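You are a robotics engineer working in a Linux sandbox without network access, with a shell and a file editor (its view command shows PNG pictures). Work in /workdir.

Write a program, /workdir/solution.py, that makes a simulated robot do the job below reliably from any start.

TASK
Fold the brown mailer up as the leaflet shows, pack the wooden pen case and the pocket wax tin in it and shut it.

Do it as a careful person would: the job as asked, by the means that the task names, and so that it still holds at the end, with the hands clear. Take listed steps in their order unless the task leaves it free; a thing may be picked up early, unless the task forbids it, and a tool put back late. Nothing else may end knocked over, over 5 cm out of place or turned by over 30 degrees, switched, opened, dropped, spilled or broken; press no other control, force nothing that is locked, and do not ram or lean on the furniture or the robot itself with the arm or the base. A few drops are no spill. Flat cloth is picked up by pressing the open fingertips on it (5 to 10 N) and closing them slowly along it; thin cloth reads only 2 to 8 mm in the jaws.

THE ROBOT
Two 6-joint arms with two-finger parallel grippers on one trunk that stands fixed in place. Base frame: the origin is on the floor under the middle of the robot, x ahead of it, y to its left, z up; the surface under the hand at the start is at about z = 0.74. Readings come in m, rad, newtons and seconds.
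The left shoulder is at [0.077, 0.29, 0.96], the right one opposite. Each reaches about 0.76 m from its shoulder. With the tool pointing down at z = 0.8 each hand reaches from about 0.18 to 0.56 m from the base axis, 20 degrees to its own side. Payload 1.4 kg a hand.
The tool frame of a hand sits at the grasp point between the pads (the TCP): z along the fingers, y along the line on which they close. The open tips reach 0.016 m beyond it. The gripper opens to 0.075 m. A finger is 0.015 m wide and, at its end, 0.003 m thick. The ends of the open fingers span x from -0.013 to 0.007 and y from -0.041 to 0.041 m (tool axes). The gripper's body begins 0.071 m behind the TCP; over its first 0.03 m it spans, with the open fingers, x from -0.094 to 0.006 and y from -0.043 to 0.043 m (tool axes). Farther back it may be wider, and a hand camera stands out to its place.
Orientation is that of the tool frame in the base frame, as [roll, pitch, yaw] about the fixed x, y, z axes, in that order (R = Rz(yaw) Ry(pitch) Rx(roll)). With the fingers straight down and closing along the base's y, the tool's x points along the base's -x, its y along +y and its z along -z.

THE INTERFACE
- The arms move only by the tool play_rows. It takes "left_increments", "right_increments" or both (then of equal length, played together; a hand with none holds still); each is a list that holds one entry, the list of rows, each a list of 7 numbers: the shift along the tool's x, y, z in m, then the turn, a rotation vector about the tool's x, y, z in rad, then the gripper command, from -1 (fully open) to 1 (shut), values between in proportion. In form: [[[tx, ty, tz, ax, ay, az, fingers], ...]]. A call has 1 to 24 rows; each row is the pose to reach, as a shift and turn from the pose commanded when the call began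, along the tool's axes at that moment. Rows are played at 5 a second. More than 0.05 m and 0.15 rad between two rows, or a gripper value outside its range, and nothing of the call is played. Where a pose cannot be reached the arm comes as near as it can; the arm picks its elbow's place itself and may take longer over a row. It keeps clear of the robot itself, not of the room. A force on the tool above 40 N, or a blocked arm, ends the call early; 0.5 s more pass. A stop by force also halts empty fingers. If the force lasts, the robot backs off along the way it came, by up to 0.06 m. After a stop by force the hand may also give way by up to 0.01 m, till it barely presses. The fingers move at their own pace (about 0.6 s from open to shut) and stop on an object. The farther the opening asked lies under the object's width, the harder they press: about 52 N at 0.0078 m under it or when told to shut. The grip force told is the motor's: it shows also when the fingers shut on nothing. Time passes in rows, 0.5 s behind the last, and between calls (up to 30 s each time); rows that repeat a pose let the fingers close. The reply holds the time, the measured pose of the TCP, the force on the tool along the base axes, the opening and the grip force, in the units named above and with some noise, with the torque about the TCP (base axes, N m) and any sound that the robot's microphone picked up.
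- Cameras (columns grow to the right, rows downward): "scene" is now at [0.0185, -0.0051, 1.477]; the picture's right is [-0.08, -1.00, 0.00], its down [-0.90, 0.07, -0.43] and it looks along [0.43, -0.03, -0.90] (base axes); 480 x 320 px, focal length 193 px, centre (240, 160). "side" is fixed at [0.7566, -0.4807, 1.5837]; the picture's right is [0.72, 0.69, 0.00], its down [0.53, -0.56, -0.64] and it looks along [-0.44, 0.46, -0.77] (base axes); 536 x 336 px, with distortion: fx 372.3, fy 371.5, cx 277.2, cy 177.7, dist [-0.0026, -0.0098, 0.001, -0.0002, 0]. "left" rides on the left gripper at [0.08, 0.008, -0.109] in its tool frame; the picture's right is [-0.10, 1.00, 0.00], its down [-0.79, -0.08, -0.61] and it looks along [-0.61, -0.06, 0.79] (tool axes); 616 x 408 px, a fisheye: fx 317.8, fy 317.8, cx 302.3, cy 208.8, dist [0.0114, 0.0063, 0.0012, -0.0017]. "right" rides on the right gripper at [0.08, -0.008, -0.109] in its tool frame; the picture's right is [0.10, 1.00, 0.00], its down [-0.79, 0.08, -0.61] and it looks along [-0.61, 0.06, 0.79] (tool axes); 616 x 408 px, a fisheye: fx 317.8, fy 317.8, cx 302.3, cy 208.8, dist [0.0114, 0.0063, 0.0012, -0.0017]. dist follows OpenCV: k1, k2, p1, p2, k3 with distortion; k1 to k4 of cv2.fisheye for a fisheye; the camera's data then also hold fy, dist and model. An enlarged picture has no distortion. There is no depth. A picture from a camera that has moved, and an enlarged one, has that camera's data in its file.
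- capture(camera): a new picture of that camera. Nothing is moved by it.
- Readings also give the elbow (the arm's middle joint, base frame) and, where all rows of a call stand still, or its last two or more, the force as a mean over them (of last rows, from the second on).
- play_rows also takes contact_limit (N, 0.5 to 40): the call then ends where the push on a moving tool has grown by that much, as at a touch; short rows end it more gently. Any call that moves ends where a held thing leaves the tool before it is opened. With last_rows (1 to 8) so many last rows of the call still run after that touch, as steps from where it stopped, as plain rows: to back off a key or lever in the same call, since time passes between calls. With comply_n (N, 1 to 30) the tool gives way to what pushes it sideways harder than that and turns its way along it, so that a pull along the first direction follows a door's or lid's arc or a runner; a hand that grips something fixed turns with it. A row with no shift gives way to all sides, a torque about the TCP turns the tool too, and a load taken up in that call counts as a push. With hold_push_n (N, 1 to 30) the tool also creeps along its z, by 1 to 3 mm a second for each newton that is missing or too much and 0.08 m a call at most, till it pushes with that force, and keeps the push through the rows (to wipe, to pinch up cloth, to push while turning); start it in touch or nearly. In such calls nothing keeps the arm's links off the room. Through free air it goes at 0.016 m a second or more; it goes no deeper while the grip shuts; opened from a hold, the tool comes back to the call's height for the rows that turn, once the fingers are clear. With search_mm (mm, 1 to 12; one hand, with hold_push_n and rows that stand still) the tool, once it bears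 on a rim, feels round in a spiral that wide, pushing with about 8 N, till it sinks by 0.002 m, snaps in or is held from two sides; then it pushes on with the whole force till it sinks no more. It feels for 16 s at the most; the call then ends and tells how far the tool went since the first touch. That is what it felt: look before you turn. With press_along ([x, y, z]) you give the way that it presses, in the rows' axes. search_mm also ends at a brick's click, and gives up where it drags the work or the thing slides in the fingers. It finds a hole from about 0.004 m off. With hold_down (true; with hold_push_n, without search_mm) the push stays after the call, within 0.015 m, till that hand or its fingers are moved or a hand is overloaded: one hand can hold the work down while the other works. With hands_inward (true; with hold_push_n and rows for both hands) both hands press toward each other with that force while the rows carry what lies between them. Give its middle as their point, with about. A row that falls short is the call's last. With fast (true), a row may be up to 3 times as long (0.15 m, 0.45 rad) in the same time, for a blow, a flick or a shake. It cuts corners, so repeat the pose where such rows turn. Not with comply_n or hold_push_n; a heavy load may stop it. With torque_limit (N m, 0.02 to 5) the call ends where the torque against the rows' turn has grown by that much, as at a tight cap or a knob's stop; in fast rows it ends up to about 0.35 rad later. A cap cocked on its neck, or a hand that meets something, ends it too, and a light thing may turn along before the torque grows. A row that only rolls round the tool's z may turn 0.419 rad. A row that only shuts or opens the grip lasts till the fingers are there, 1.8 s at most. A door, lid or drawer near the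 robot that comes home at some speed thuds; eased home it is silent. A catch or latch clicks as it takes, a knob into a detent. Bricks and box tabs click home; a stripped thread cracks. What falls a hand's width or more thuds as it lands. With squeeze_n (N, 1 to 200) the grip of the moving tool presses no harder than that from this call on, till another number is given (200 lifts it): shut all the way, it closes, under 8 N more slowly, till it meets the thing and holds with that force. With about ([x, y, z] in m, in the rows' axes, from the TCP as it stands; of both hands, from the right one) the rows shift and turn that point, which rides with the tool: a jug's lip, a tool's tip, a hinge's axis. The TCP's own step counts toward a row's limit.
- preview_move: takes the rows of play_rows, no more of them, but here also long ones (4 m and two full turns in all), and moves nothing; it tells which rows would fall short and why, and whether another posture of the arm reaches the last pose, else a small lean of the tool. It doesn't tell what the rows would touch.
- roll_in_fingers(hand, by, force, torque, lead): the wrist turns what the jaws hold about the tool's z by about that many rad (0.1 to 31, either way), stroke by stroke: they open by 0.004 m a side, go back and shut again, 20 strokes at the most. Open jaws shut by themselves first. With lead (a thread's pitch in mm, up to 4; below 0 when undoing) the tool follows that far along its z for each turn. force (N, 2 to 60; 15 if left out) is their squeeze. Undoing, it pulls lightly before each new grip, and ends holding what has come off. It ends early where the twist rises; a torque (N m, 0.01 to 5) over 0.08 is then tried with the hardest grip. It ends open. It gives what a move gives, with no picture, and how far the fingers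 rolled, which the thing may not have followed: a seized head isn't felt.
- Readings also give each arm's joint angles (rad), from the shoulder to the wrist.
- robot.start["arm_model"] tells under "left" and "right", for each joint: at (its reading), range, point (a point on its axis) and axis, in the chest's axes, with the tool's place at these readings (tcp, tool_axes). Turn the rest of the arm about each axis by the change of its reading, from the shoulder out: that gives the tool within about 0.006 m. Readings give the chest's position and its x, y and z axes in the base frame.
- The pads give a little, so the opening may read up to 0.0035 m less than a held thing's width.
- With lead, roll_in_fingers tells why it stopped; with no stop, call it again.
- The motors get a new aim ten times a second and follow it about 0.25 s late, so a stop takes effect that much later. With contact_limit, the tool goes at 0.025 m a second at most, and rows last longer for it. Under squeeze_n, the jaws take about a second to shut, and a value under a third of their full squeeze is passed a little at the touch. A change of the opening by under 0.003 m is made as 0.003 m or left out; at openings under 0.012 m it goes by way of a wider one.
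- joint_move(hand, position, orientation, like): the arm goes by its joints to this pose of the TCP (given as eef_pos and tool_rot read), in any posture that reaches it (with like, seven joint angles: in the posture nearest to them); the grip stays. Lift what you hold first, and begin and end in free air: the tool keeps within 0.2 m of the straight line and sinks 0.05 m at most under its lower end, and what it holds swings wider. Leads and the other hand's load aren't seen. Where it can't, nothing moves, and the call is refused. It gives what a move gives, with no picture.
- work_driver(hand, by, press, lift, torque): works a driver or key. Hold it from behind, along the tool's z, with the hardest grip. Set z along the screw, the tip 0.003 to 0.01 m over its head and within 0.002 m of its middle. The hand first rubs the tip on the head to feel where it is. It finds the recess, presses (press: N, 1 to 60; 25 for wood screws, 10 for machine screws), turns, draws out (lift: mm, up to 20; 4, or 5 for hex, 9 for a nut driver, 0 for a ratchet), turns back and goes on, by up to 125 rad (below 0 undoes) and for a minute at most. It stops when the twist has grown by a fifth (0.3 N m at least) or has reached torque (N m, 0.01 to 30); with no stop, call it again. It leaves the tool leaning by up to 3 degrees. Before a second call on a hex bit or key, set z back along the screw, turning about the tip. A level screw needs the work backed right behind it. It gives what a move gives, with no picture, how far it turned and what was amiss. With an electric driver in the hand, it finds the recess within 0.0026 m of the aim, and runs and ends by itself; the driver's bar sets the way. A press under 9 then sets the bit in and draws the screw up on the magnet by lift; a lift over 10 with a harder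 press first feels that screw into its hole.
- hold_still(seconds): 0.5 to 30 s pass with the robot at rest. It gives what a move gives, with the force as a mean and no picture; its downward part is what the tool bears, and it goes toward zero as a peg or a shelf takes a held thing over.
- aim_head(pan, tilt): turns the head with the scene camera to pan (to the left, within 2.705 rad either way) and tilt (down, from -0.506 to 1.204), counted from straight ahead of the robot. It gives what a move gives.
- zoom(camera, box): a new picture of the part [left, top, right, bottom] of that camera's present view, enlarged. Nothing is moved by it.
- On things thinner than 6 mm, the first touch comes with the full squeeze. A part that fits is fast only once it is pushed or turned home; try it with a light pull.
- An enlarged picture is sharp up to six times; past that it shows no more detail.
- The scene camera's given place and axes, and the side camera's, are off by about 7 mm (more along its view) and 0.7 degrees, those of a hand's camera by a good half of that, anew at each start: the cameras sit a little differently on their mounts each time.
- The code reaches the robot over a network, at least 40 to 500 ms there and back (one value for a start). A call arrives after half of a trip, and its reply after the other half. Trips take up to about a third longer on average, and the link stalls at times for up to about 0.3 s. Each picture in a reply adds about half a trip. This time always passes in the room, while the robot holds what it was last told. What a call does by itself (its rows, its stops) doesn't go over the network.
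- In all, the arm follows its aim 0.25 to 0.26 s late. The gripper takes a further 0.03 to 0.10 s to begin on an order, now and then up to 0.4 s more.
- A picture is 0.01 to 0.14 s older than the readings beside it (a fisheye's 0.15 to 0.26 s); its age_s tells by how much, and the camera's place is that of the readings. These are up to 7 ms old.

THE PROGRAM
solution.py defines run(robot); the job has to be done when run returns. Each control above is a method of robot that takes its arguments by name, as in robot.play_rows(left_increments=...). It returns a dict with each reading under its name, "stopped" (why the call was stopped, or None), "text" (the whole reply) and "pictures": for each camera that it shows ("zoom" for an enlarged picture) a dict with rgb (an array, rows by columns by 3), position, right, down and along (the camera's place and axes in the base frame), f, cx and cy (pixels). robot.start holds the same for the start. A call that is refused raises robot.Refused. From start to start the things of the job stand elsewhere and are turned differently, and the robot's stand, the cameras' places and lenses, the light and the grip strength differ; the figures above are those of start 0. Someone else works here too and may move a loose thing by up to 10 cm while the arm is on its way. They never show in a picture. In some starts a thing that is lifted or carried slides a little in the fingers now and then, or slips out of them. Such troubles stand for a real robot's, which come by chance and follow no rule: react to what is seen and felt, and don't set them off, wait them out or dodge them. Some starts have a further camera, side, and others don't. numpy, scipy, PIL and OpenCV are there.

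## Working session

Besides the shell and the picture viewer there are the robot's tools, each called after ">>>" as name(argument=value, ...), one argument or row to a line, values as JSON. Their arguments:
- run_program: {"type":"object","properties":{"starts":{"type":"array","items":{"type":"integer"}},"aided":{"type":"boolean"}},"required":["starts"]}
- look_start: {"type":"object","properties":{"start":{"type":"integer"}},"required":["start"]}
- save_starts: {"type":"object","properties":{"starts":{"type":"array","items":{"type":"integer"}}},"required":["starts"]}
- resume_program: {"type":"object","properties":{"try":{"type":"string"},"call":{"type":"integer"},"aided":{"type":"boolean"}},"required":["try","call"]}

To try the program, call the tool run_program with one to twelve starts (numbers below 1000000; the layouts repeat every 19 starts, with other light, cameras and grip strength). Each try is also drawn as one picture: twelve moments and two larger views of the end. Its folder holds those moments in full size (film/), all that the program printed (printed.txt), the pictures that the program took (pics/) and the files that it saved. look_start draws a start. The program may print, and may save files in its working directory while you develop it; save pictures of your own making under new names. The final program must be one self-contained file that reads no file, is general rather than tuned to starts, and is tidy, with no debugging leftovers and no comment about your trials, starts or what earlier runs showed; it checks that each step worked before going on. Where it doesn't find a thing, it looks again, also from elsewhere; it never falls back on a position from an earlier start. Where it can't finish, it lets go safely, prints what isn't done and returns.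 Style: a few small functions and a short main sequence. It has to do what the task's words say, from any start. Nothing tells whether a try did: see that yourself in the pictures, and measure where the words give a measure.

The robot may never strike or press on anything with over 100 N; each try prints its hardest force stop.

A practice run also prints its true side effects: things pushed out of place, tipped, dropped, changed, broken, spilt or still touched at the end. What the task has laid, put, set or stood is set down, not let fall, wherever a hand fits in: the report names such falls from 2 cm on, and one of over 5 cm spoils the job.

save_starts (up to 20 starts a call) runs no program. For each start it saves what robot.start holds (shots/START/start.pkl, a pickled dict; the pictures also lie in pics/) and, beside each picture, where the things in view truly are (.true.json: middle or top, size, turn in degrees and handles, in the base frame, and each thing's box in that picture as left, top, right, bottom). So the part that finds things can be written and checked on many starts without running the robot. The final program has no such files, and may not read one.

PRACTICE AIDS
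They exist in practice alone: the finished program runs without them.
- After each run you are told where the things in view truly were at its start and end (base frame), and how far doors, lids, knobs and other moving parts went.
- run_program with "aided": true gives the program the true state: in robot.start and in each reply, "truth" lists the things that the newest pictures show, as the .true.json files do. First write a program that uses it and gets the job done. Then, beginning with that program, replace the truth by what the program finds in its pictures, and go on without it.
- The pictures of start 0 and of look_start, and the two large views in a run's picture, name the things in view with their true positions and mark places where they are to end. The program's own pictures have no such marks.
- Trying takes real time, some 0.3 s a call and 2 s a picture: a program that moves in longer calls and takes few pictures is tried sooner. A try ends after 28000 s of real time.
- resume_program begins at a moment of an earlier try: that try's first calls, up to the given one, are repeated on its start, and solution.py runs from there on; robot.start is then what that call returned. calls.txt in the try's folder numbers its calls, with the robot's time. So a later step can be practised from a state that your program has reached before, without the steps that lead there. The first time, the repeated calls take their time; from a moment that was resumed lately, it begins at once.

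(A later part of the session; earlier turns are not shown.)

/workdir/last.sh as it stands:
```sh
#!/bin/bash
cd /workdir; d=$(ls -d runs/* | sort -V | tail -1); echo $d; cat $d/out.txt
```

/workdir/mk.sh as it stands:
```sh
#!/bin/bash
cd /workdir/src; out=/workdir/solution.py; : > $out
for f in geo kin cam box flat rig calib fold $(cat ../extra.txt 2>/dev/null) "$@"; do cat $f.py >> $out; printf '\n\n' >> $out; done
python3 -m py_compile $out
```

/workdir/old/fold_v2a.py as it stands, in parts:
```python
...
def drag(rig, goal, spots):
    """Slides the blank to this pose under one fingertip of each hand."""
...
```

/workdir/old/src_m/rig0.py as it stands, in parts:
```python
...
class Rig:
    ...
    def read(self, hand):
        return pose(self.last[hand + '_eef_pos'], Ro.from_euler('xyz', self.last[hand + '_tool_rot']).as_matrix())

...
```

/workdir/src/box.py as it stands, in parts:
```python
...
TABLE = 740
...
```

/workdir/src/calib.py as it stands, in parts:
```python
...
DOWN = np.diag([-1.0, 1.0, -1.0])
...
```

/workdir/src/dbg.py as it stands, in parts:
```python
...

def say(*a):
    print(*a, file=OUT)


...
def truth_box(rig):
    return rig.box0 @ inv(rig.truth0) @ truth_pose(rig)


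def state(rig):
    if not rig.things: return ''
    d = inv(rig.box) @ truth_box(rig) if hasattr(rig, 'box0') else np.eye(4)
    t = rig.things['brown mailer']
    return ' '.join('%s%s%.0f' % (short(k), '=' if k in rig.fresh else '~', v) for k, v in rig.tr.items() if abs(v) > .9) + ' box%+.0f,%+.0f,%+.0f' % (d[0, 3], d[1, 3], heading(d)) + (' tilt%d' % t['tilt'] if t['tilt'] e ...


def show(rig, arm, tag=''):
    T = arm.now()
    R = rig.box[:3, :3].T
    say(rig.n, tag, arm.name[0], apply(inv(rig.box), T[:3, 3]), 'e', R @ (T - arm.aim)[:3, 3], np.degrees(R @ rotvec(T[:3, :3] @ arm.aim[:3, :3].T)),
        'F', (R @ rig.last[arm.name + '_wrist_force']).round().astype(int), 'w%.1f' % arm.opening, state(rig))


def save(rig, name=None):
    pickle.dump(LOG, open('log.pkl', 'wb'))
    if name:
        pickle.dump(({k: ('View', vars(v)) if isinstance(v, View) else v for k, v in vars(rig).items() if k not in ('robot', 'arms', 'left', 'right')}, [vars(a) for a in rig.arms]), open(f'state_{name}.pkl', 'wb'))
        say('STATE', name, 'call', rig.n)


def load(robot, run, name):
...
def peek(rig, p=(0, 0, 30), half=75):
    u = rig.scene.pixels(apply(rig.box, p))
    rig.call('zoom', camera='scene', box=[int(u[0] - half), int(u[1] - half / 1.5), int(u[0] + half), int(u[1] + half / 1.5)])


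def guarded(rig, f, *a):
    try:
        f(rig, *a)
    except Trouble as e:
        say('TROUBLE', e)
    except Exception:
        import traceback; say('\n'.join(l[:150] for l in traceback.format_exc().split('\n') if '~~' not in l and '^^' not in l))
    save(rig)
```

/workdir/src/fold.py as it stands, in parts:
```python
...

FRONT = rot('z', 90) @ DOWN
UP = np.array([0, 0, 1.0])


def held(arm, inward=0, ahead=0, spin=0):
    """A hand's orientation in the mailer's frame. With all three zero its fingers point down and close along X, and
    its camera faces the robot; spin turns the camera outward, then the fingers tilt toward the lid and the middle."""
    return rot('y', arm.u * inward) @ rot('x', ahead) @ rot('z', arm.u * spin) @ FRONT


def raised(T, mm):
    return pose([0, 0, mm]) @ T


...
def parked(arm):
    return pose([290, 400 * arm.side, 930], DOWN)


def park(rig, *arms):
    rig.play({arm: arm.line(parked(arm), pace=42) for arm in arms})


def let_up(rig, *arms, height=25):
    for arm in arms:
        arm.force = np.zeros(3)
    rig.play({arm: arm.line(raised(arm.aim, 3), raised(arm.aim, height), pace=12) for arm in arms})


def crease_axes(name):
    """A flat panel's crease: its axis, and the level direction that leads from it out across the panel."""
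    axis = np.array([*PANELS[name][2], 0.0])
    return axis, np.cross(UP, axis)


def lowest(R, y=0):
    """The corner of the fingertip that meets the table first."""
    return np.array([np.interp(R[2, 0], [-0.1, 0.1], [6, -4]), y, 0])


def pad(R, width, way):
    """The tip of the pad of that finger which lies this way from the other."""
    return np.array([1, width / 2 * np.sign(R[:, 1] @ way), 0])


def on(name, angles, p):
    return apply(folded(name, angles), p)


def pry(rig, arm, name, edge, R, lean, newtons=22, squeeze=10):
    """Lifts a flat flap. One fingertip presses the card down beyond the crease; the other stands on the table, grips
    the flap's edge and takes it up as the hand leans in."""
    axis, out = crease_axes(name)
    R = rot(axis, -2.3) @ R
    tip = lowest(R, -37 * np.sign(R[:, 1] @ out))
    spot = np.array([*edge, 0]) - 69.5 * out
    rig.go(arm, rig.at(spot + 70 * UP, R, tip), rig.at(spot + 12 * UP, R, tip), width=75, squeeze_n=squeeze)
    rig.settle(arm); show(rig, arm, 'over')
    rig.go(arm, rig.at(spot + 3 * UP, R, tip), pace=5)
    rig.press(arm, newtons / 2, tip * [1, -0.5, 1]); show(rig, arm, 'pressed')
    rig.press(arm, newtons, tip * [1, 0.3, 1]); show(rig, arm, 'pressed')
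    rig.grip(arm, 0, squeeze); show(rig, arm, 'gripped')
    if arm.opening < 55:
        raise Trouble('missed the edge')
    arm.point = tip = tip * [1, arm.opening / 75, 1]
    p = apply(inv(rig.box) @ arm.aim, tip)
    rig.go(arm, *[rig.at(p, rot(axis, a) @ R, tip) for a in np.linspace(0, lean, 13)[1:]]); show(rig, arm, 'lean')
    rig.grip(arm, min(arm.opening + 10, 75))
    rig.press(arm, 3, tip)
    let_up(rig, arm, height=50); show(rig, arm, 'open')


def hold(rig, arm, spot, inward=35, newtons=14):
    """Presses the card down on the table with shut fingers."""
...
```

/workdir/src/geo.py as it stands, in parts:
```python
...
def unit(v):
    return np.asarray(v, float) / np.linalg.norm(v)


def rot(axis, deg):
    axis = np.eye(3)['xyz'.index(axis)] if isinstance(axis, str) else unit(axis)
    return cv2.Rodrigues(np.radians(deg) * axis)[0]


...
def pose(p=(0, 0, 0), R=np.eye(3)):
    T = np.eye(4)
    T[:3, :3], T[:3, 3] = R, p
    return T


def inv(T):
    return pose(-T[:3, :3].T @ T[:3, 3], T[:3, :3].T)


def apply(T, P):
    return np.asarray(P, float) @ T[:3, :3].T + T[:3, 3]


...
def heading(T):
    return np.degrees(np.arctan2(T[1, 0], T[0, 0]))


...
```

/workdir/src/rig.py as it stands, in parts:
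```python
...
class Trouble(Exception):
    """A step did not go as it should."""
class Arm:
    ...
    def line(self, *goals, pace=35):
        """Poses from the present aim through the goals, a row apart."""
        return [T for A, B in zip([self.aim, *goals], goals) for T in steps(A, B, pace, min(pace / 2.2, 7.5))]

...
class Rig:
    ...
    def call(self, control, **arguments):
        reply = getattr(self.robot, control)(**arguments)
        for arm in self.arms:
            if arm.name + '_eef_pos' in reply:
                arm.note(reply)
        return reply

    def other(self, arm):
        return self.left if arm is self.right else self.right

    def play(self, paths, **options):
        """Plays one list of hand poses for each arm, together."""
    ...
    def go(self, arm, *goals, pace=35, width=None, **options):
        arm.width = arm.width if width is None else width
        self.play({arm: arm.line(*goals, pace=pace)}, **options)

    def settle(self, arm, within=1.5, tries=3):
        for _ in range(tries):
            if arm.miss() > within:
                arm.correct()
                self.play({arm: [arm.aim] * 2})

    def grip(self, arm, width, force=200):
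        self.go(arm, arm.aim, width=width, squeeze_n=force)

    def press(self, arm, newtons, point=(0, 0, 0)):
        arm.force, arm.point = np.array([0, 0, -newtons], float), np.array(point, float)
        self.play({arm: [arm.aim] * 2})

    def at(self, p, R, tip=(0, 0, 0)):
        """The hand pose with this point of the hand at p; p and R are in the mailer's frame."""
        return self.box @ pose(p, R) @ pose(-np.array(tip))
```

>>> resume_program(
  try="runs/021_start1",
  call=114,
  aided=true,
)

```text
start 1: the program ran to its end; ended at 210 s after 9 calls; force stops 0; side effects: order box is still touched; order box front is still touched; picture: runs/025_start1/film.png
truly, at the start (base frame, m): brown mailer middle [0.46, -0.001, 0.741], turned -90.0 degrees; wooden pen case middle [0.541, -0.45, 0.749], turned -139.0 degrees; brown mailer inside top [0.464, -0.001, 0.743], turned -90.0 degrees; pocket wax tin middle [0.59, 0.239, 0.749], turned 50.0 degrees; brown mailer left inner wall middle [0.46, 0.197, 0.741], turned to 0.0 degrees (shut 90.0, open 0.0); brown mailer left wall top middle [0.46, 0.164, 0.741], turned to 0.0 degrees (shut 90.0, open 0.0); brown mailer left front ear middle [0.373, 0.121, 0.741], turned to -0.0 degrees (shut 90.0, open 0.0); brown mailer right inner wall middle [0.46, -0.2, 0.741], turned to 0.0 degrees (shut 90.0, open 0.0); brown mailer left outer wall middle [0.46, 0.13, 0.741], turned to -0.0 degrees (shut 90.0, open 0.0)
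truly, at the end (base frame, m): brown mailer middle [0.363, 0.003, 0.741], turned -91.0 degrees; wooden pen case middle [0.541, -0.45, 0.749], turned -139.0 degrees; brown mailer inside top [0.367, 0.003, 0.743], turned -91.0 degrees; pocket wax tin middle [0.598, 0.174, 0.749], turned 50.0 degrees; brown mailer front wall middle [0.276, 0.005, 0.743], turned to 2.3 degrees (shut 90.0, open 0.0); brown mailer right outer wall middle [0.361, -0.128, 0.742], turned to 0.0 degrees (shut 90.0, open 0.0); brown mailer left front ear middle [0.279, 0.128, 0.743], turned to 0.0 degrees (shut 90.0, open 0.0); brown mailer right back ear middle [0.443, -0.121, 0.758], turned to 0.0 degrees (shut 90.0, open 0.0); brown mailer right wall top middle [0.36, -0.162, 0.742], turned to 0.1 degrees (shut 90.0, open 0.0); brown mailer back wall middle [0.446, 0.002, 0.759], turned to 33.9 degrees (shut 90.0, open 0.0); brown mailer right front ear middle [0.274, -0.118, 0.743], turned to 0.0 degrees (shut 90.0, open 0.0); brown mailer left outer wall middle [0.366, 0.135, 0.742], turned to 0.0 degrees (shut 90.0, open 0.0); brown mailer right inner wall middle [0.36, -0.195, 0.742], turned to -0.0 degrees (shut 90.0, open 0.0); brown mailer left wall top middle [0.367, 0.169, 0.742], turned to 0.2 degrees (shut 90.0, open 0.0); brown mailer right lid wing middle [0.516, -0.112, 0.807], turned to 0.0 degrees (shut 90.0, open 0.0); brown mailer lid middle [0.518, 0.0, 0.807], turned to 0.3 degrees (shut 90.0, open 0.0)
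truly, parts that move: brown mailer left inner wall turns from 90 (shut) to 0 (open) degrees: 0 at the start, 0 to 0 on the way, -0 at the end; brown mailer left wall top turns from 90 (shut) to 0 (open) degrees: 0 at the start, 0 to 0.2 on the way, 0.2 at the end; brown mailer left front ear turns from 90 (shut) to 0 (open) degrees: -0 at the start, -0 to -0 on the way, 0 at the end; brown mailer right inner wall turns from 90 (shut) to 0 (open) degrees: 0 at the start, 0 to 0 on the way, -0 at the end; brown mailer left outer wall turns from 90 (shut) to 0 (open) degrees: -0 at the start, -0 to 0.1 on the way, 0 at the end; brown mailer right outer wall turns from 90 (shut) to 0 (open) degrees: 0 at the start, 0 to 0 on the way, 0 at the end; brown mailer right front ear turns from 90 (shut) to 0 (open) degrees: 0 at the start, 0 to 0 on the way, 0 at the end; brown mailer right wall top turns from 90 (shut) to 0 (open) degrees: 0.1 at the start, 0.1 to 0.1 on the way, 0.1 at the end
```

```bash
cd /workdir && ./last.sh | cut -c1-170
```

```text
runs/025_start1
118 before l [-53.5 -91.5  14.7] e [ 0.5 -1.6 -2.3] [-0.6 -0.4  0.4] F [-3 -2  1] w70.1 front=16 back=34 lw~22 box+1,+2,+0
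35 119 front=22 back=34 lw~22 box+1,+2,+0
50 120 front=30 back=34 lw~22 box+1,+4,-1
70 121 front=18 back=34 lw~22 box+0,+6,-2
40 122 front=18 back=34 lw~22 box+0,+6,-2
20 123 front=2 back=34 lw~22 box+0,+6,-2
```

```bash
cd /workdir && cat > src/e8.py <<'E'
def main(rig):
    arm, R_ = rig.arms
    let_up(rig, R_, height=40)
    hold(rig, R_, (25, 150), inward=42, newtons=20)
    def carry(a, back=0):
        R = held(arm, np.interp(a, [30, 130], [55, 5]), 25)
        p = on('left wing', {'left wing': a}, [-130, 188, 0])
        return rig.at([p[0] - back, p[1], max(p[2] - 2, 6)], R, pad(R, 60, [-1, 0, 0]))
    rig.go(arm, raised(carry(10, 25), 60), carry(10, 25), width=60)
    rig.settle(arm); show(rig, arm, 'before')
    now = 10
    for a in (15, 45, 70, 40, 15, 70, 0, 15, 100, 70, 45, 25, 100, 0, 25, 130, 100, 70, 45, 160, 130, 100, 70, 50, 0):
        if a == 0:
            rig.call('hold_still', seconds=10)
        else:
            rig.go(arm, *[carry(b) for b in np.linspace(now, a, int(abs(a - now) / 6) + 2)[1:]], pace=14); now = a
        say(a, rig.n, state(rig), (inv(rig.box)[:3, :3] @ (arm.now() - arm.aim)[:3, 3]))
        if rig.tr['left wing'] < 10: return


def run(robot):
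    guarded(load(robot, 21, 'held'), main)
E
./mk.sh dbg e8
```

```text
(no output)
```

>>> resume_program(
  try="runs/021_start1",
  call=84,
  aided=true,
)

```text
start 1: the program ran to its end; ended at 138 s after 2 calls; force stops 0; side effects: none; picture: runs/026_start1/film.png
truly, at the start (base frame, m): brown mailer middle [0.46, -0.001, 0.741], turned -90.0 degrees; wooden pen case middle [0.541, -0.45, 0.749], turned -139.0 degrees; brown mailer inside top [0.464, -0.001, 0.743], turned -90.0 degrees; pocket wax tin middle [0.59, 0.239, 0.749], turned 50.0 degrees; brown mailer left inner wall middle [0.46, 0.197, 0.741], turned to 0.0 degrees (shut 90.0, open 0.0); brown mailer left wall top middle [0.46, 0.164, 0.741], turned to 0.0 degrees (shut 90.0, open 0.0); brown mailer left front ear middle [0.373, 0.121, 0.741], turned to -0.0 degrees (shut 90.0, open 0.0); brown mailer right inner wall middle [0.46, -0.2, 0.741], turned to 0.0 degrees (shut 90.0, open 0.0); brown mailer left outer wall middle [0.46, 0.13, 0.741], turned to -0.0 degrees (shut 90.0, open 0.0)
truly, at the end (base frame, m): brown mailer middle [0.36, 0.002, 0.742], turned -90.0 degrees; wooden pen case middle [0.541, -0.45, 0.749], turned -139.0 degrees; brown mailer inside top [0.364, 0.002, 0.743], turned -90.0 degrees; pocket wax tin middle [0.59, 0.239, 0.749], turned 50.0 degrees; brown mailer left lid wing middle [0.535, 0.111, 0.749], turned to 20.7 degrees (shut 90.0, open 0.0); brown mailer back wall middle [0.448, 0.001, 0.741], turned to -0.0 degrees (shut 90.0, open 0.0); brown mailer right outer wall middle [0.359, -0.13, 0.742], turned to 0.0 degrees (shut 90.0, open 0.0); brown mailer right back ear middle [0.446, -0.122, 0.742], turned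 to 0.0 degrees (shut 90.0, open 0.0); brown mailer lid middle [0.534, 0.001, 0.742], turned to 0.0 degrees (shut 90.0, open 0.0); brown mailer right wall top middle [0.359, -0.164, 0.742], turned to 0.1 degrees (shut 90.0, open 0.0); brown mailer left back ear middle [0.447, 0.124, 0.742], turned to 0.1 degrees (shut 90.0, open 0.0); brown mailer front wall middle [0.272, 0.002, 0.742], turned to 0.0 degrees (shut 90.0, open 0.0); brown mailer tuck flap middle [0.617, 0.0, 0.742], turned to 0.1 degrees (shut 90.0, open 0.0); brown mailer right front ear middle [0.272, -0.121, 0.742], turned to 0.0 degrees (shut 90.0, open 0.0); brown mailer right inner wall middle [0.358, -0.197, 0.742], turned to -0.0 degrees (shut 90.0, open 0.0); brown mailer right lid wing middle [0.534, -0.111, 0.742], turned to 0.0 degrees (shut 90.0, open 0.0)
truly, parts that move: brown mailer left inner wall turns from 90 (shut) to 0 (open) degrees: 0 at the start, 0 to 0 on the way, 0 at the end; brown mailer left wall top turns from 90 (shut) to 0 (open) degrees: 0 at the start, 0 to 0 on the way, 0 at the end; brown mailer left front ear turns from 90 (shut) to 0 (open) degrees: -0 at the start, -0 to -0 on the way, -0 at the end; brown mailer right inner wall turns from 90 (shut) to 0 (open) degrees: 0 at the start, 0 to 0 on the way, -0 at the end; brown mailer left outer wall turns from 90 (shut) to 0 (open) degrees: -0 at the start, -0 to -0 on the way, -0 at the end; brown mailer right outer wall turns from 90 (shut) to 0 (open) degrees: 0 at the start, 0 to 0 on the way, 0 at the end; brown mailer right front ear turns from 90 (shut) to 0 (open) degrees: 0 at the start, 0 to 0 on the way, 0 at the end; brown mailer right wall top turns from 90 (shut) to 0 (open) degrees: 0.1 at the start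, 0.1 to 0.1 on the way, 0.1 at the end
```

```bash
cd /workdir && ./last.sh | cut -c1-170
```

```text
runs/026_start1
86 !! right hand out of reach, approached as far as the arm can: row 3 (row 3: the arm would meet the other arm; short by 0.032 m and 0.017 rad)
TROUBLE a pose was out of reach
```

```bash
cd /workdir && sed -i 's/    let_up(rig, R_, height=40)/    park(rig, arm); let_up(rig, R_, height=40)/; s/(25, 150), inward=42/(50, 150), inward=40/' src/e8.py && ./mk.sh dbg e8
```

```text
(no output)
```

>>> resume_program(
  try="runs/021_start1",
  call=84,
  aided=true,
)

```text
start 1: the program ran to its end; ended at 237 s after 36 calls; force stops 0; side effects: order box lid is still touched; picture: runs/027_start1/film.png
truly, at the start (base frame, m): brown mailer middle [0.46, -0.001, 0.741], turned -90.0 degrees; wooden pen case middle [0.541, -0.45, 0.749], turned -139.0 degrees; brown mailer inside top [0.464, -0.001, 0.743], turned -90.0 degrees; pocket wax tin middle [0.59, 0.239, 0.749], turned 50.0 degrees; brown mailer left inner wall middle [0.46, 0.197, 0.741], turned to 0.0 degrees (shut 90.0, open 0.0); brown mailer left wall top middle [0.46, 0.164, 0.741], turned to 0.0 degrees (shut 90.0, open 0.0); brown mailer left front ear middle [0.373, 0.121, 0.741], turned to -0.0 degrees (shut 90.0, open 0.0); brown mailer right inner wall middle [0.46, -0.2, 0.741], turned to 0.0 degrees (shut 90.0, open 0.0); brown mailer left outer wall middle [0.46, 0.13, 0.741], turned to -0.0 degrees (shut 90.0, open 0.0)
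truly, at the end (base frame, m): brown mailer middle [0.36, 0.002, 0.742], turned -90.0 degrees; wooden pen case middle [0.541, -0.45, 0.749], turned -139.0 degrees; brown mailer inside top [0.364, 0.002, 0.743], turned -90.0 degrees; pocket wax tin middle [0.59, 0.239, 0.749], turned 50.0 degrees; brown mailer left lid wing middle [0.535, 0.099, 0.762], turned to 66.9 degrees (shut 90.0, open 0.0); brown mailer lid middle [0.534, 0.001, 0.741], turned to 0.0 degrees (shut 90.0, open 0.0); brown mailer right lid wing middle [0.534, -0.111, 0.742], turned to 0.1 degrees (shut 90.0, open 0.0); brown mailer back wall middle [0.448, 0.001, 0.741], turned to -0.0 degrees (shut 90.0, open 0.0); brown mailer right back ear middle [0.446, -0.122, 0.742], turned to 0.1 degrees (shut 90.0, open 0.0); brown mailer left back ear middle [0.447, 0.124, 0.742], turned to 0.1 degrees (shut 90.0, open 0.0); brown mailer tuck flap middle [0.617, 0.0, 0.742], turned to 0.1 degrees (shut 90.0, open 0.0); brown mailer right outer wall middle [0.359, -0.13, 0.741], turned to 0.0 degrees (shut 90.0, open 0.0); brown mailer right wall top middle [0.359, -0.164, 0.742], turned to 0.1 degrees (shut 90.0, open 0.0); brown mailer left outer wall middle [0.36, 0.133, 0.742], turned to 0.0 degrees (shut 90.0, open 0.0); brown mailer left wall top middle [0.361, 0.167, 0.742], turned to 0.2 degrees (shut 90.0, open 0.0); brown mailer left inner wall middle [0.361, 0.2, 0.742], turned to -0.0 degrees (shut 90.0, open 0.0)
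truly, parts that move: brown mailer left inner wall turns from 90 (shut) to 0 (open) degrees: 0 at the start, 0 to 0 on the way, -0 at the end; brown mailer left wall top turns from 90 (shut) to 0 (open) degrees: 0 at the start, 0 to 0.2 on the way, 0.2 at the end; brown mailer left front ear turns from 90 (shut) to 0 (open) degrees: -0 at the start, -0 to -0 on the way, 0 at the end; brown mailer right inner wall turns from 90 (shut) to 0 (open) degrees: 0 at the start, 0 to 0 on the way, -0 at the end; brown mailer left outer wall turns from 90 (shut) to 0 (open) degrees: -0 at the start, -0 to -0 on the way, 0 at the end; brown mailer right outer wall turns from 90 (shut) to 0 (open) degrees: 0 at the start, 0 to 0 on the way, 0 at the end; brown mailer right front ear turns from 90 (shut) to 0 (open) degrees: 0 at the start, 0 to 0 on the way, 0 at the end; brown mailer right wall top turns from 90 (shut) to 0 (open) degrees: 0.1 at the start, 0.1 to 0.1 on the way, 0.1 at the end
```

```bash
cd /workdir && ./last.sh | cut -c1-170
```

```text
runs/027_start1
92 hold r [ 51.  148.2   3.2] e [ 5.6 -1.8 -4.6] [-0.4 -1.3 -1.2] F [ 0 -4 24] w0.0 lw=21 box+0,+0,+0
95 before l [-137.6  189.    31. ] e [0.2 0.1 0.2] [-0.9  0.   0.2] F [-1  1  2] w60.7 lw=21 box+0,+0,+0
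15 96 lw=21 box+0,+0,+0 [ 2.8 -1.1 -1.4]
45 97 lw=31 box+0,+0,+0 [-1.7 -0.9 -6.3]
70 98 lw=45 box+0,+0,+0 [-9.  -1.  -8.2]
40 99 lw=32 box+0,+0,+0 [-3.4 -1.2 -1.9]
15 100 lw=22 box+0,+0,+0 [-0.4  0.5  3.2]
70 101 lw=44 box+0,+0,+0 [-10.3   0.   -8.3]
0 102 lw=46 box+0,+0,+0 [-8.8 -0.2 -6.6]
15 103 lw=23 box+0,+0,+0 [ 0.8 -0.1  3.5]
100 104 lw=72 box+0,+0,+0 [-10.7   0.8  -0.8]
70 105 lw=51 box+0,+0,+0 [-4.6 -1.4 -8.8]
45 106 lw=39 box+0,+0,+0 [-1.9 -0.1  0.5]
25 107 lw=35 box+0,+0,+0 [-0.   0.8  1.7]
100 108 lw=73 box+0,+0,+0 [-10.5  -0.4  -0.8]
0 109 lw=72 box+0,+0,+0 [-11.   -0.2  -1.3]
25 110 lw=41 box+0,+0,+0 [-0.4  0.6  2.7]
130 111 lw=94 box+0,+0,+0 [-15.    2.8   4.6]
100 112 lw=73 box+0,+0,+0 [-9.4 -0.5 -9.7]
70 113 lw=55 box+0,+0,+0 [-3.4 -1.9 -5.3]
45 114 lw=47 box+0,+0,+0 [-1.2  1.9  3.1]
160 115 lw=129 box+0,+0,+0 [-13.4   5.2  10.1]
130 116 lw=115 box+0,+0,+0 [-9.5  2.1 -3.8]
100 117 lw=82 box+0,+0,+0 [-5.9 -1.7 -8.3]
70 118 lw=67 box+0,+0,+0 [-2.9 -1.1 -4.5]
50 119 lw=67 box+0,+0,+0 [-1.4  1.4  2.2]
0 120 lw=67 box+0,+0,+0 [-0.9  0.8  2. ]
```

```bash
cd /workdir && sed -i 's/^    save(rig)$/    save(rig, "end")/' src/dbg.py && python3 - <<'E'
s=open('src/e8.py').read()
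a=s.index("    for a in (15, 45"); b=s.index("def run(")
s=s[:a]+"""    for top, wait in ((130, 0), (130, 0), (130, 0), (130, 5), (130, 15), (130, 30), (130, 60), (170, 0), (200, 0), (200, 10)):
        for a in (top, 40):
            rig.go(arm, *[carry(b) for b in np.linspace(now, a, int(abs(a - now) / 10) + 2)[1:]], pace=20); now = a
            if a == top:
                for k in range(0, wait, 30): rig.call('hold_still', seconds=min(wait, 30))
                say(top, wait, rig.n, state(rig), (inv(rig.box)[:3, :3] @ (arm.now() - arm.aim)[:3, 3]), end=' -> ')
        say(state(rig))
    for k in range(3):
        rig.call('hold_still', seconds=30); say(state(rig))


"""+s[b:]
s=s.replace("max(p[2] - 2, 6)]","max(p[2] - 2, 6) if a < 90 else p[2] - 2]").replace("np.interp(a, [30, 130], [55, 5])","np.interp(a, [30, 130], [55, 8])")
open('src/e8.py','w').write(s)
E
./mk.sh dbg e8
```

```text
(no output)
```

>>> resume_program(
  try="runs/021_start1",
  call=84,
  aided=true,
)

```text
start 1: the program ran to its end; ended at 159 s after 13 calls; force stops 0; side effects: order box lid is still touched; order box left dust is still touched; picture: runs/028_start1/film.png
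truly, at the start (base frame, m): brown mailer middle [0.46, -0.001, 0.741], turned -90.0 degrees; wooden pen case middle [0.541, -0.45, 0.749], turned -139.0 degrees; brown mailer inside top [0.464, -0.001, 0.743], turned -90.0 degrees; pocket wax tin middle [0.59, 0.239, 0.749], turned 50.0 degrees; brown mailer left inner wall middle [0.46, 0.197, 0.741], turned to 0.0 degrees (shut 90.0, open 0.0); brown mailer left wall top middle [0.46, 0.164, 0.741], turned to 0.0 degrees (shut 90.0, open 0.0); brown mailer left front ear middle [0.373, 0.121, 0.741], turned to -0.0 degrees (shut 90.0, open 0.0); brown mailer right inner wall middle [0.46, -0.2, 0.741], turned to 0.0 degrees (shut 90.0, open 0.0); brown mailer left outer wall middle [0.46, 0.13, 0.741], turned to -0.0 degrees (shut 90.0, open 0.0)
truly, at the end (base frame, m): brown mailer middle [0.36, 0.002, 0.742], turned -90.0 degrees; wooden pen case middle [0.541, -0.45, 0.749], turned -139.0 degrees; brown mailer inside top [0.364, 0.002, 0.743], turned -90.0 degrees; pocket wax tin middle [0.59, 0.239, 0.749], turned 50.0 degrees; brown mailer left lid wing middle [0.535, 0.085, 0.763], turned to 102.0 degrees (shut 90.0, open 0.0); brown mailer lid middle [0.534, 0.001, 0.741], turned to 0.0 degrees (shut 90.0, open 0.0); brown mailer right lid wing middle [0.534, -0.111, 0.742], turned to 0.1 degrees (shut 90.0, open 0.0); brown mailer back wall middle [0.448, 0.001, 0.741], turned to -0.0 degrees (shut 90.0, open 0.0); brown mailer right back ear middle [0.446, -0.122, 0.742], turned to 0.0 degrees (shut 90.0, open 0.0); brown mailer tuck flap middle [0.617, 0.0, 0.742], turned to 0.1 degrees (shut 90.0, open 0.0); brown mailer left back ear middle [0.447, 0.124, 0.742], turned to 0.1 degrees (shut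 90.0, open 0.0); brown mailer right outer wall middle [0.359, -0.13, 0.742], turned to 0.0 degrees (shut 90.0, open 0.0); brown mailer right wall top middle [0.359, -0.164, 0.742], turned to 0.1 degrees (shut 90.0, open 0.0); brown mailer left outer wall middle [0.36, 0.133, 0.742], turned to 0.0 degrees (shut 90.0, open 0.0); brown mailer right inner wall middle [0.358, -0.197, 0.742], turned to -0.0 degrees (shut 90.0, open 0.0); brown mailer left wall top middle [0.361, 0.167, 0.742], turned to 0.2 degrees (shut 90.0, open 0.0)
truly, parts that move: brown mailer left inner wall turns from 90 (shut) to 0 (open) degrees: 0 at the start, 0 to 0 on the way, -0 at the end; brown mailer left wall top turns from 90 (shut) to 0 (open) degrees: 0 at the start, 0 to 0.2 on the way, 0.2 at the end; brown mailer left front ear turns from 90 (shut) to 0 (open) degrees: -0 at the start, -0 to -0 on the way, 0 at the end; brown mailer right inner wall turns from 90 (shut) to 0 (open) degrees: 0 at the start, 0 to 0 on the way, -0 at the end; brown mailer left outer wall turns from 90 (shut) to 0 (open) degrees: -0 at the start, -0 to -0 on the way, 0 at the end; brown mailer right outer wall turns from 90 (shut) to 0 (open) degrees: 0 at the start, 0 to 0 on the way, 0 at the end; brown mailer right front ear turns from 90 (shut) to 0 (open) degrees: 0 at the start, 0 to 0 on the way, 0 at the end; brown mailer right wall top turns from 90 (shut) to 0 (open) degrees: 0.1 at the start, 0.1 to 0.1 on the way, 0.1 at the end
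```

```bash
cd /workdir && ./last.sh | cut -c1-170
```

```text
runs/028_start1
92 hold r [ 46.3 146.2   3.6] e [ 0.9 -3.8 -4.3] [-0.9 -0.6 -0.9] F [ 2 -4 24] w0.0 lw=21 box+0,+0,+0
96 before l [-138.5  188.9   31.1] e [-0.7 -0.   0.3] [-0.4 -0.1  0.4] F [0 0 2] w60.7 lw=21 box+0,+0,+0
Traceback (most recent call last):
  File "solution.py", line 712, in guarded
    f(rig, *a)
  File "solution.py", line 736, in main
    say(top, wait, rig.n, state(rig), (inv(rig.box)[:3, :3] @ (arm.now() - arm.aim)[:3, 3]), end=' -> ')
TypeError: say() got an unexpected keyword argument 'end'

STATE end call 97
```

```bash
cd /workdir && sed -i 's/^def say(\*a):/def say(*a, **k):/; s/    print(\*a, file=OUT)/    print(*a, file=OUT, **k)/' src/dbg.py && ./mk.sh dbg e8
```

```text
(no output)
```

>>> resume_program(
  try="runs/021_start1",
  call=84,
  aided=true,
)

```text
start 1: the program ran to its end; ended at 432 s after 39 calls; force stops 0; side effects: order box lid is still touched; picture: runs/029_start1/film.png
truly, at the start (base frame, m): brown mailer middle [0.46, -0.001, 0.741], turned -90.0 degrees; wooden pen case middle [0.541, -0.45, 0.749], turned -139.0 degrees; brown mailer inside top [0.464, -0.001, 0.743], turned -90.0 degrees; pocket wax tin middle [0.59, 0.239, 0.749], turned 50.0 degrees; brown mailer left inner wall middle [0.46, 0.197, 0.741], turned to 0.0 degrees (shut 90.0, open 0.0); brown mailer left wall top middle [0.46, 0.164, 0.741], turned to 0.0 degrees (shut 90.0, open 0.0); brown mailer left front ear middle [0.373, 0.121, 0.741], turned to -0.0 degrees (shut 90.0, open 0.0); brown mailer right inner wall middle [0.46, -0.2, 0.741], turned to 0.0 degrees (shut 90.0, open 0.0); brown mailer left outer wall middle [0.46, 0.13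, 0.741], turned to -0.0 degrees (shut 90.0, open 0.0)
truly, at the end (base frame, m): brown mailer middle [0.36, 0.002, 0.742], turned -90.0 degrees; wooden pen case middle [0.541, -0.45, 0.749], turned -139.0 degrees; brown mailer inside top [0.364, 0.002, 0.743], turned -90.0 degrees; pocket wax tin middle [0.59, 0.239, 0.749], turned 50.0 degrees; brown mailer left lid wing middle [0.536, 0.085, 0.763], turned to 103.5 degrees (shut 90.0, open 0.0); brown mailer lid middle [0.534, 0.001, 0.741], turned to 0.0 degrees (shut 90.0, open 0.0); brown mailer right lid wing middle [0.534, -0.111, 0.742], turned to 0.2 degrees (shut 90.0, open 0.0); brown mailer back wall middle [0.448, 0.001, 0.741], turned to -0.0 degrees (shut 90.0, open 0.0); brown mailer right back ear middle [0.446, -0.122, 0.742], turned to 0.1 degrees (shut 90.0, open 0.0); brown mailer left back ear middle [0.447, 0.124, 0.742], turned to 0.1 degrees (shut 90.0, open 0.0); brown mailer tuck flap middle [0.617, 0.0, 0.742], turned to 0.1 degrees (shut 90.0, open 0.0); brown mailer right outer wall middle [0.359, -0.13, 0.742], turned to 0.0 degrees (shut 90.0, open 0.0); brown mailer left outer wall middle [0.361, 0.133, 0.742], turned to -0.0 degrees (shut 90.0, open 0.0); brown mailer left wall top middle [0.361, 0.167, 0.742], turned to 0.1 degrees (shut 90.0, open 0.0); brown mailer right wall top middle [0.359, -0.164, 0.742], turned to 0.1 degrees (shut 90.0, open 0.0); brown mailer left inner wall middle [0.361, 0.2, 0.742], turned to -0.0 degrees (shut 90.0, open 0.0)
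truly, parts that move: brown mailer left inner wall turns from 90 (shut) to 0 (open) degrees: 0 at the start, 0 to 0 on the way, -0 at the end; brown mailer left wall top turns from 90 (shut) to 0 (open) degrees: 0 at the start, 0 to 0.2 on the way, 0.1 at the end; brown mailer left front ear turns from 90 (shut) to 0 (open) degrees: -0 at the start, -0 to -0 on the way, 0 at the end; brown mailer right inner wall turns from 90 (shut) to 0 (open) degrees: 0 at the start, 0 to 0 on the way, -0 at the end; brown mailer left outer wall turns from 90 (shut) to 0 (open) degrees: -0 at the start, -0 to -0 on the way, -0 at the end; brown mailer right outer wall turns from 90 (shut) to 0 (open) degrees: 0 at the start, 0 to 0 on the way, 0 at the end; brown mailer right front ear turns from 90 (shut) to 0 (open) degrees: 0 at the start, 0 to 0 on the way, 0 at the end; brown mailer right wall top turns from 90 (shut) to 0 (open) degrees: 0.1 at the start, 0.1 to 0.1 on the way, 0.1 at the end
```

```bash
cd /workdir && ./last.sh | cut -c1-170
```

```text
runs/029_start1
91 hold r [ 48.1 148.3   3.5] e [ 2.7 -1.7 -4.4] [ 0.6 -0.3  0.6] F [ 1 -4 25] w0.0 lw=21 box+0,+0,+0
94 before l [-137.3  188.2   30.6] e [ 0.4 -0.7 -0.3] [-0.5 -0.4  0.1] F [-1  0  2] w60.7 lw=21 box+0,+0,+0
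130 0 95 lw=103 box+0,+0,+0 [-10.3   2.8   5.4] -> lw=51 box+0,+0,+0
130 0 97 lw=111 box+0,+0,+0 [-5.8  3.2  6.8] -> lw=55 box+0,+0,+0
130 0 99 lw=112 box+0,+0,+0 [-5.5  4.1  6.8] -> lw=57 box+0,+0,+0
130 5 102 lw=106 box+0,+0,+0 [-8.7  5.2  7.2] -> lw=60 box+0,+0,+0
130 15 105 lw=108 box+0,+0,+0 [-7.5  5.1  7.2] -> lw=61 box+0,+0,+0
130 30 108 lw=110 box+0,+0,+0 [-6.   5.8  7.2] -> lw=63 box+0,+0,+0
130 60 112 lw=110 box+0,+0,+0 [-6.7  4.9  5.8] -> lw=64 box+0,+0,+0
170 0 114 lw=150 box+0,+0,+0 [-7.9  9.4 12.5] -> lw=78 box+0,+0,+0
200 0 116 lw=172 box+0,+0,+0 [-0.9  9.3 23.6] -> lw=93 box+0,+0,+0
200 10 119 lw=172 box+0,+0,+0 [ 0.   8.7 24.1] -> lw=104 box+0,+0,+0
lw=104 box+0,+0,+0
lw=104 box+0,+0,+0
lw=104 box+0,+0,+0
STATE end call 123
```

```bash
cd /workdir
python3 - <<'E'
s=open('/workdir/src/fold.py').read()
a=s.index("def held("); b=s.index("def raised(")
s=s[:a]+'''def held(rig, arm, inward=0, ahead=0, spin=0):
    """A hand's orientation in the mailer's frame, squared to the mailer. With all three zero its fingers point down
    and close from side to side, and its camera faces the robot. Spin turns the camera outward; then the fingers tilt
    away from the robot and toward the other hand."""
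    square = rot('z', -90 * round(heading(rig.box) / 90))
    return square @ rot('x', -arm.side * inward) @ rot('y', -ahead) @ rot('z', -arm.side * spin) @ DOWN


'''+s[b:]
s=s.replace("FRONT = rot('z', 90) @ DOWN\n","")
a=s.index("def pry(")
s=s[:a]+'''def drag(rig, goal):
    """Slides the flat blank toward this pose under one fingertip of each hand."""
    centre = np.array([0, 20, 3])
    turn = (heading(goal) - heading(rig.box) + 180) % 360 - 180
    shift = apply(goal, centre) - apply(rig.box, centre)
    share = min(1, 52 / (abs(turn) + 1e-6), 130 / (np.linalg.norm(shift) + 1e-6))
    turn, shift = 1.15 * share * turn, 1.15 * share * shift

    def tip(arm, u):
        spin = rot('z', (u - 0.5) * turn)
        return pose(apply(rig.box, centre) + u * shift + spin @ [0, 108 * arm.side, 0],
                    rot('z', (u - 0.5) * turn / 2) @ rot('x', -18 * arm.side) @ rot('z', -50 * arm.side) @ DOWN)

    for arm in rig.arms:
        arm.width = 0
    rig.play({arm: arm.line(raised(tip(arm, 0), 60), raised(tip(arm, 0), 12), pace=42) for arm in rig.arms})
    rig.play({arm: arm.line(tip(arm, 0), pace=6) for arm in rig.arms})
    for arm in rig.arms:
        arm.force = -5 * UP
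    paths = {}
    for arm in rig.arms:
        path = [tip(arm, u) for u in np.linspace(0, 1, 16)]
        lag = 20 * unit(path[-1][:3, 3] - path[-2][:3, 3])
        paths[arm] = path[:1] + path + [pose(lag * u) @ path[-1] for u in (0.35, 0.7, 1, 1, 0.5, 0)]
    rig.play(paths)
    for arm in rig.arms: show(rig, arm, 'dragged')
    let_up(rig, *rig.arms)


def pry(rig, arm, name, edge, R, lean=45, newtons=24, squeeze=11):
    """Lifts a flat flap. One fingertip presses the card down beyond the crease; the other stands on the table, grips
    the flap's edge and takes it up as the hand leans in."""
    axis, out = crease_axes(name)
    R = rot(axis, -2.5) @ R
    tip = lowest(R, -37 * np.sign(R[:, 1] @ out))
    spot = np.array([*edge, 0]) - 69.5 * out
    rig.go(arm, rig.at(spot + 70 * UP, R, tip), rig.at(spot + 12 * UP, R, tip), width=75, squeeze_n=squeeze)
    rig.settle(arm); show(rig, arm, 'over')
    rig.go(arm, rig.at(spot + 3 * UP, R, tip), pace=5)
    rig.press(arm, newtons / 2, tip * [1, -0.3, 1])
    rig.press(arm, newtons, tip * [1, 0.25, 1]); show(rig, arm, 'pressed')
    rig.grip(arm, 0, squeeze); show(rig, arm, 'gripped')
    for share in (0.5, 0.75):
        rig.press(arm, newtons, tip * [1, share, 1]); show(rig, arm, 'shift')
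    if arm.opening < 52:
        raise Trouble('missed the edge')
    arm.point = tip = tip * [1, arm.opening / 75, 1]
    p = apply(inv(rig.box) @ arm.aim, tip)
    rig.go(arm, *[rig.at(p, rot(axis, a) @ R, tip) for a in np.linspace(0, lean, 13)[1:]]); show(rig, arm, 'lean')
    if arm.opening < 42:
        raise Trouble('lost the edge')
    rig.grip(arm, min(arm.opening + 10, 75))
    rig.press(arm, 3, tip)
    let_up(rig, arm, height=50); show(rig, arm, 'open')


def hold(rig, arm, spot, R, newtons=18):
    """Presses the card down on the table with shut fingers."""
    tip = lowest(R)
    T = rig.at([*spot, 14], R, tip)
    rig.go(arm, raised(T, 110), T, width=0)
    rig.settle(arm, 2)
    rig.go(arm, raised(T, -10), pace=5)
    rig.press(arm, newtons, tip); show(rig, arm, 'hold')


def trace(rig, arm, poses, pace=10, parts=4, tag=''):
    for part in np.array_split(np.arange(len(poses)), parts):
        rig.go(arm, *[poses[i] for i in part], pace=pace); show(rig, arm, tag)


def crease_front(rig, arm, x):
    """One finger slides under the pried front wall and folds it flat on the floor, where it holds it down."""
    def carry(a, r=33):
        R = held(rig, arm, np.interp(a, [35, 130], [58, 22]), 5)
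        p = on('front', {'front': a}, [x, -57.5 - r, -1])
        return rig.at([*p[:2], max(p[2], 7)], R, pad(R, 40, [0, -1, 0]))

    rig.go(arm, raised(carry(0, 78), 70), carry(0, 78), width=40)
    rig.settle(arm); show(rig, arm, 'before')
    rig.go(arm, carry(0, 38), pace=10)
    trace(rig, arm, [carry(a) for a in np.linspace(15, 176, 24)], tag='front')
    R = held(rig, arm, 22, 5)
    rig.press(arm, 10, pad(R, 40, [0, -1, 0])); show(rig, arm, 'flat')
    let_up(rig, rig.other(arm), height=60)
    p = [x, -25, 8]
    for width in (27, 14, 0):
        arm.point = pad(R, width, [0, -1, 0])
        rig.go(arm, rig.at(p, R, arm.point), width=width)
    rig.go(arm, rig.at(p, held(rig, arm, 54, 5), arm.point), pace=12)
    rig.press(arm, 18, arm.point); show(rig, arm, 'held')


def crease_back(rig, arm, x, top=160):
    """One finger slides under the pried tuck and lifts the lid; the shut fingers then fold the back wall far over."""
    def lift(a, y=225):
        R = held(rig, arm, 63 - 0.6 * a, 5)
        p = on('lid', {'back': a, 'lid': min(a / 3, 9)}, [x, y, -7])
        return rig.at([*p[:2], max(p[2], 7)], R, pad(R, 75, [0, 1, 0]))

    def push(a, off=0):
        R = held(rig, arm, np.interp(a, [70, 150], [58, 30]), 5)
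        return rig.at(on('lid', {'back': a}, [x, np.interp(a, [50, 130], [205, 140]), -3 - off]), R)

    rig.go(arm, raised(lift(0, 305), 70), lift(0, 305), width=75)
    rig.settle(arm); show(rig, arm, 'before')
    rig.go(arm, lift(0), pace=10); show(rig, arm, 'under')
    trace(rig, arm, [lift(a) for a in np.linspace(6, 92, 18)], pace=18, parts=3, tag='lid')
    rig.go(arm, *[lift(a) for a in np.linspace(85, 42, 5)], lift(36, 320), pace=25); show(rig, arm, 'out')
    save(rig, 'lifted')
    rig.go(arm, pose(rig.box[:3, 1] * 80) @ push(30, 25), width=0)
    rig.go(arm, push(30, 25), pace=20); show(rig, arm, 'under')
    trace(rig, arm, [push(a) for a in np.linspace(30, top, 24)], pace=16, parts=6, tag='back')
    rig.call('hold_still', seconds=8); show(rig, arm, 'dwell'); show(rig, rig.other(arm))
    rig.go(arm, *[push(a) for a in np.linspace(top, 85, 8)], push(70, 30), pace=25); show(rig, arm, 'out')
'''
open('/workdir/src/fold.py','w').write(s)
E
cat > src/e8.py <<'E'
def main(rig):
    b, a = rig.arms
    goal = pose([380, -70, TABLE])
    for k in range(5):
        rig.box = truth_box(rig); d = inv(goal) @ rig.box
        say('ROUND', d[:2, 3], heading(d))
        if abs(heading(d)) < 5 and np.linalg.norm(d[:2, 3]) < 20: break
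        drag(rig, goal)
    park(rig, a, b); peek(rig, half=110)
    rig.box = truth_box(rig)
    save(rig, 'R')
    pry(rig, b, 'tuck', (20, 287), held(rig, b, 0, 25))
    park(rig, b)
    pry(rig, a, 'front', (30, -119), held(rig, a, 0, 25))
    rig.go(a, raised(parked(a), 0))
    rig.box = truth_box(rig)
    hold(rig, b, (-10, 35), held(rig, b, 45, 5))
    save(rig, 'held')
    crease_front(rig, a, 30)
    save(rig, 'front')
    crease_back(rig, b, -20)
    let_up(rig, a, height=10)
    rig.go(a, pose([0, -100, 80]) @ a.aim, pace=15)
    park(rig, a, b); peek(rig, half=110); say(state(rig))


def run(robot):
    guarded(load(robot, 16, 'cal'), main)
E
./mk.sh dbg e8
```

```text
(no output)
```

>>> resume_program(
  try="runs/016_start1",
  call=37,
  aided=true,
)

```text
start 1: the program ran to its end; ended at 249 s after 95 calls; force stops 0; side effects: order box front is still touched; order box left back ear is still touched; order box left inner is still touched; picture: runs/030_start1/film.png
truly, at the start (base frame, m): brown mailer middle [0.46, -0.001, 0.741], turned -90.0 degrees; wooden pen case middle [0.541, -0.45, 0.749], turned -139.0 degrees; brown mailer inside top [0.464, -0.001, 0.743], turned -90.0 degrees; pocket wax tin middle [0.59, 0.239, 0.749], turned 50.0 degrees; brown mailer left inner wall middle [0.46, 0.197, 0.741], turned to 0.0 degrees (shut 90.0, open 0.0); brown mailer left wall top middle [0.46, 0.164, 0.741], turned to 0.0 degrees (shut 90.0, open 0.0); brown mailer left front ear middle [0.373, 0.121, 0.741], turned to -0.0 degrees (shut 90.0, open 0.0); brown mailer right inner wall middle [0.46, -0.2, 0.741], turned to 0.0 degrees (shut 90.0, open 0.0); brown mailer left outer wall middle [0.46, 0.13,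 0.741], turned to -0.0 degrees (shut 90.0, open 0.0)
truly, at the end (base frame, m): brown mailer middle [0.302, -0.335, 0.899], turned -3.0 degrees; wooden pen case middle [0.541, -0.45, 0.749], turned -139.0 degrees; brown mailer inside top [0.302, -0.331, 0.898], turned -3.0 degrees; pocket wax tin middle [0.59, 0.239, 0.749], turned 50.0 degrees; brown mailer front wall middle [0.295, -0.386, 0.959], turned to 54.8 degrees (shut 90.0, open 0.0); brown mailer right front ear middle [0.417, -0.393, 0.967], turned to 0.0 degrees (shut 90.0, open 0.0); brown mailer right outer wall middle [0.433, -0.342, 0.909], turned to 0.4 degrees (shut 90.0, open 0.0); brown mailer left front ear middle [0.172, -0.379, 0.948], turned to 0.0 degrees (shut 90.0, open 0.0); brown mailer right wall top middle [0.467, -0.344, 0.912], turned to -0.0 degrees (shut 90.0, open 0.0); brown mailer back wall middle [0.309, -0.256, 0.867], turned to 29.0 degrees (shut 90.0, open 0.0); brown mailer left outer wall middle [0.19, -0.344, 0.866], turned to -64.7 degrees (shut 90.0, open 0.0); brown mailer right back ear middle [0.431, -0.264, 0.877], turned to 0.8 degrees (shut 90.0, open 0.0); brown mailer right inner wall middle [0.5, -0.346, 0.915], turned to -0.0 degrees (shut 90.0, open 0.0); brown mailer left wall top middle [0.177, -0.359, 0.839], turned to -6.8 degrees (shut 90.0, open 0.0); brown mailer left inner wall middle [0.171, -0.376, 0.811], turned to -6.2 degrees (shut 90.0, open 0.0); brown mailer left back ear middle [0.188, -0.251, 0.852], turned to -13.6 degrees (shut 90.0, open 0.0)
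truly, parts that move: brown mailer left inner wall turns from 90 (shut) to 0 (open) degrees: 0 at the start, -6.2 to 0 on the way, -6.2 at the end; brown mailer left wall top turns from 90 (shut) to 0 (open) degrees: 0 at the start, -6.9 to 0.2 on the way, -6.8 at the end; brown mailer left front ear turns from 90 (shut) to 0 (open) degrees: -0 at the start, -0 to -0 on the way, 0 at the end; brown mailer right inner wall turns from 90 (shut) to 0 (open) degrees: 0 at the start, 0 to 0 on the way, -0 at the end; brown mailer left outer wall turns from 90 (shut) to 0 (open) degrees: -0 at the start, -64.7 to 0.4 on the way, -64.7 at the end; brown mailer right front ear turns from 90 (shut) to 0 (open) degrees: -0 at the start, -0 to -0 on the way, 0 at the end; brown mailer right wall top turns from 90 (shut) to 0 (open) degrees: 0 at the start, 0 to 0 on the way, -0 at the end; brown mailer right outer wall turns from 90 (shut) to 0 (open) degrees: -0 at the start, -0 to 0.8 on the way, 0.4 at the end
```

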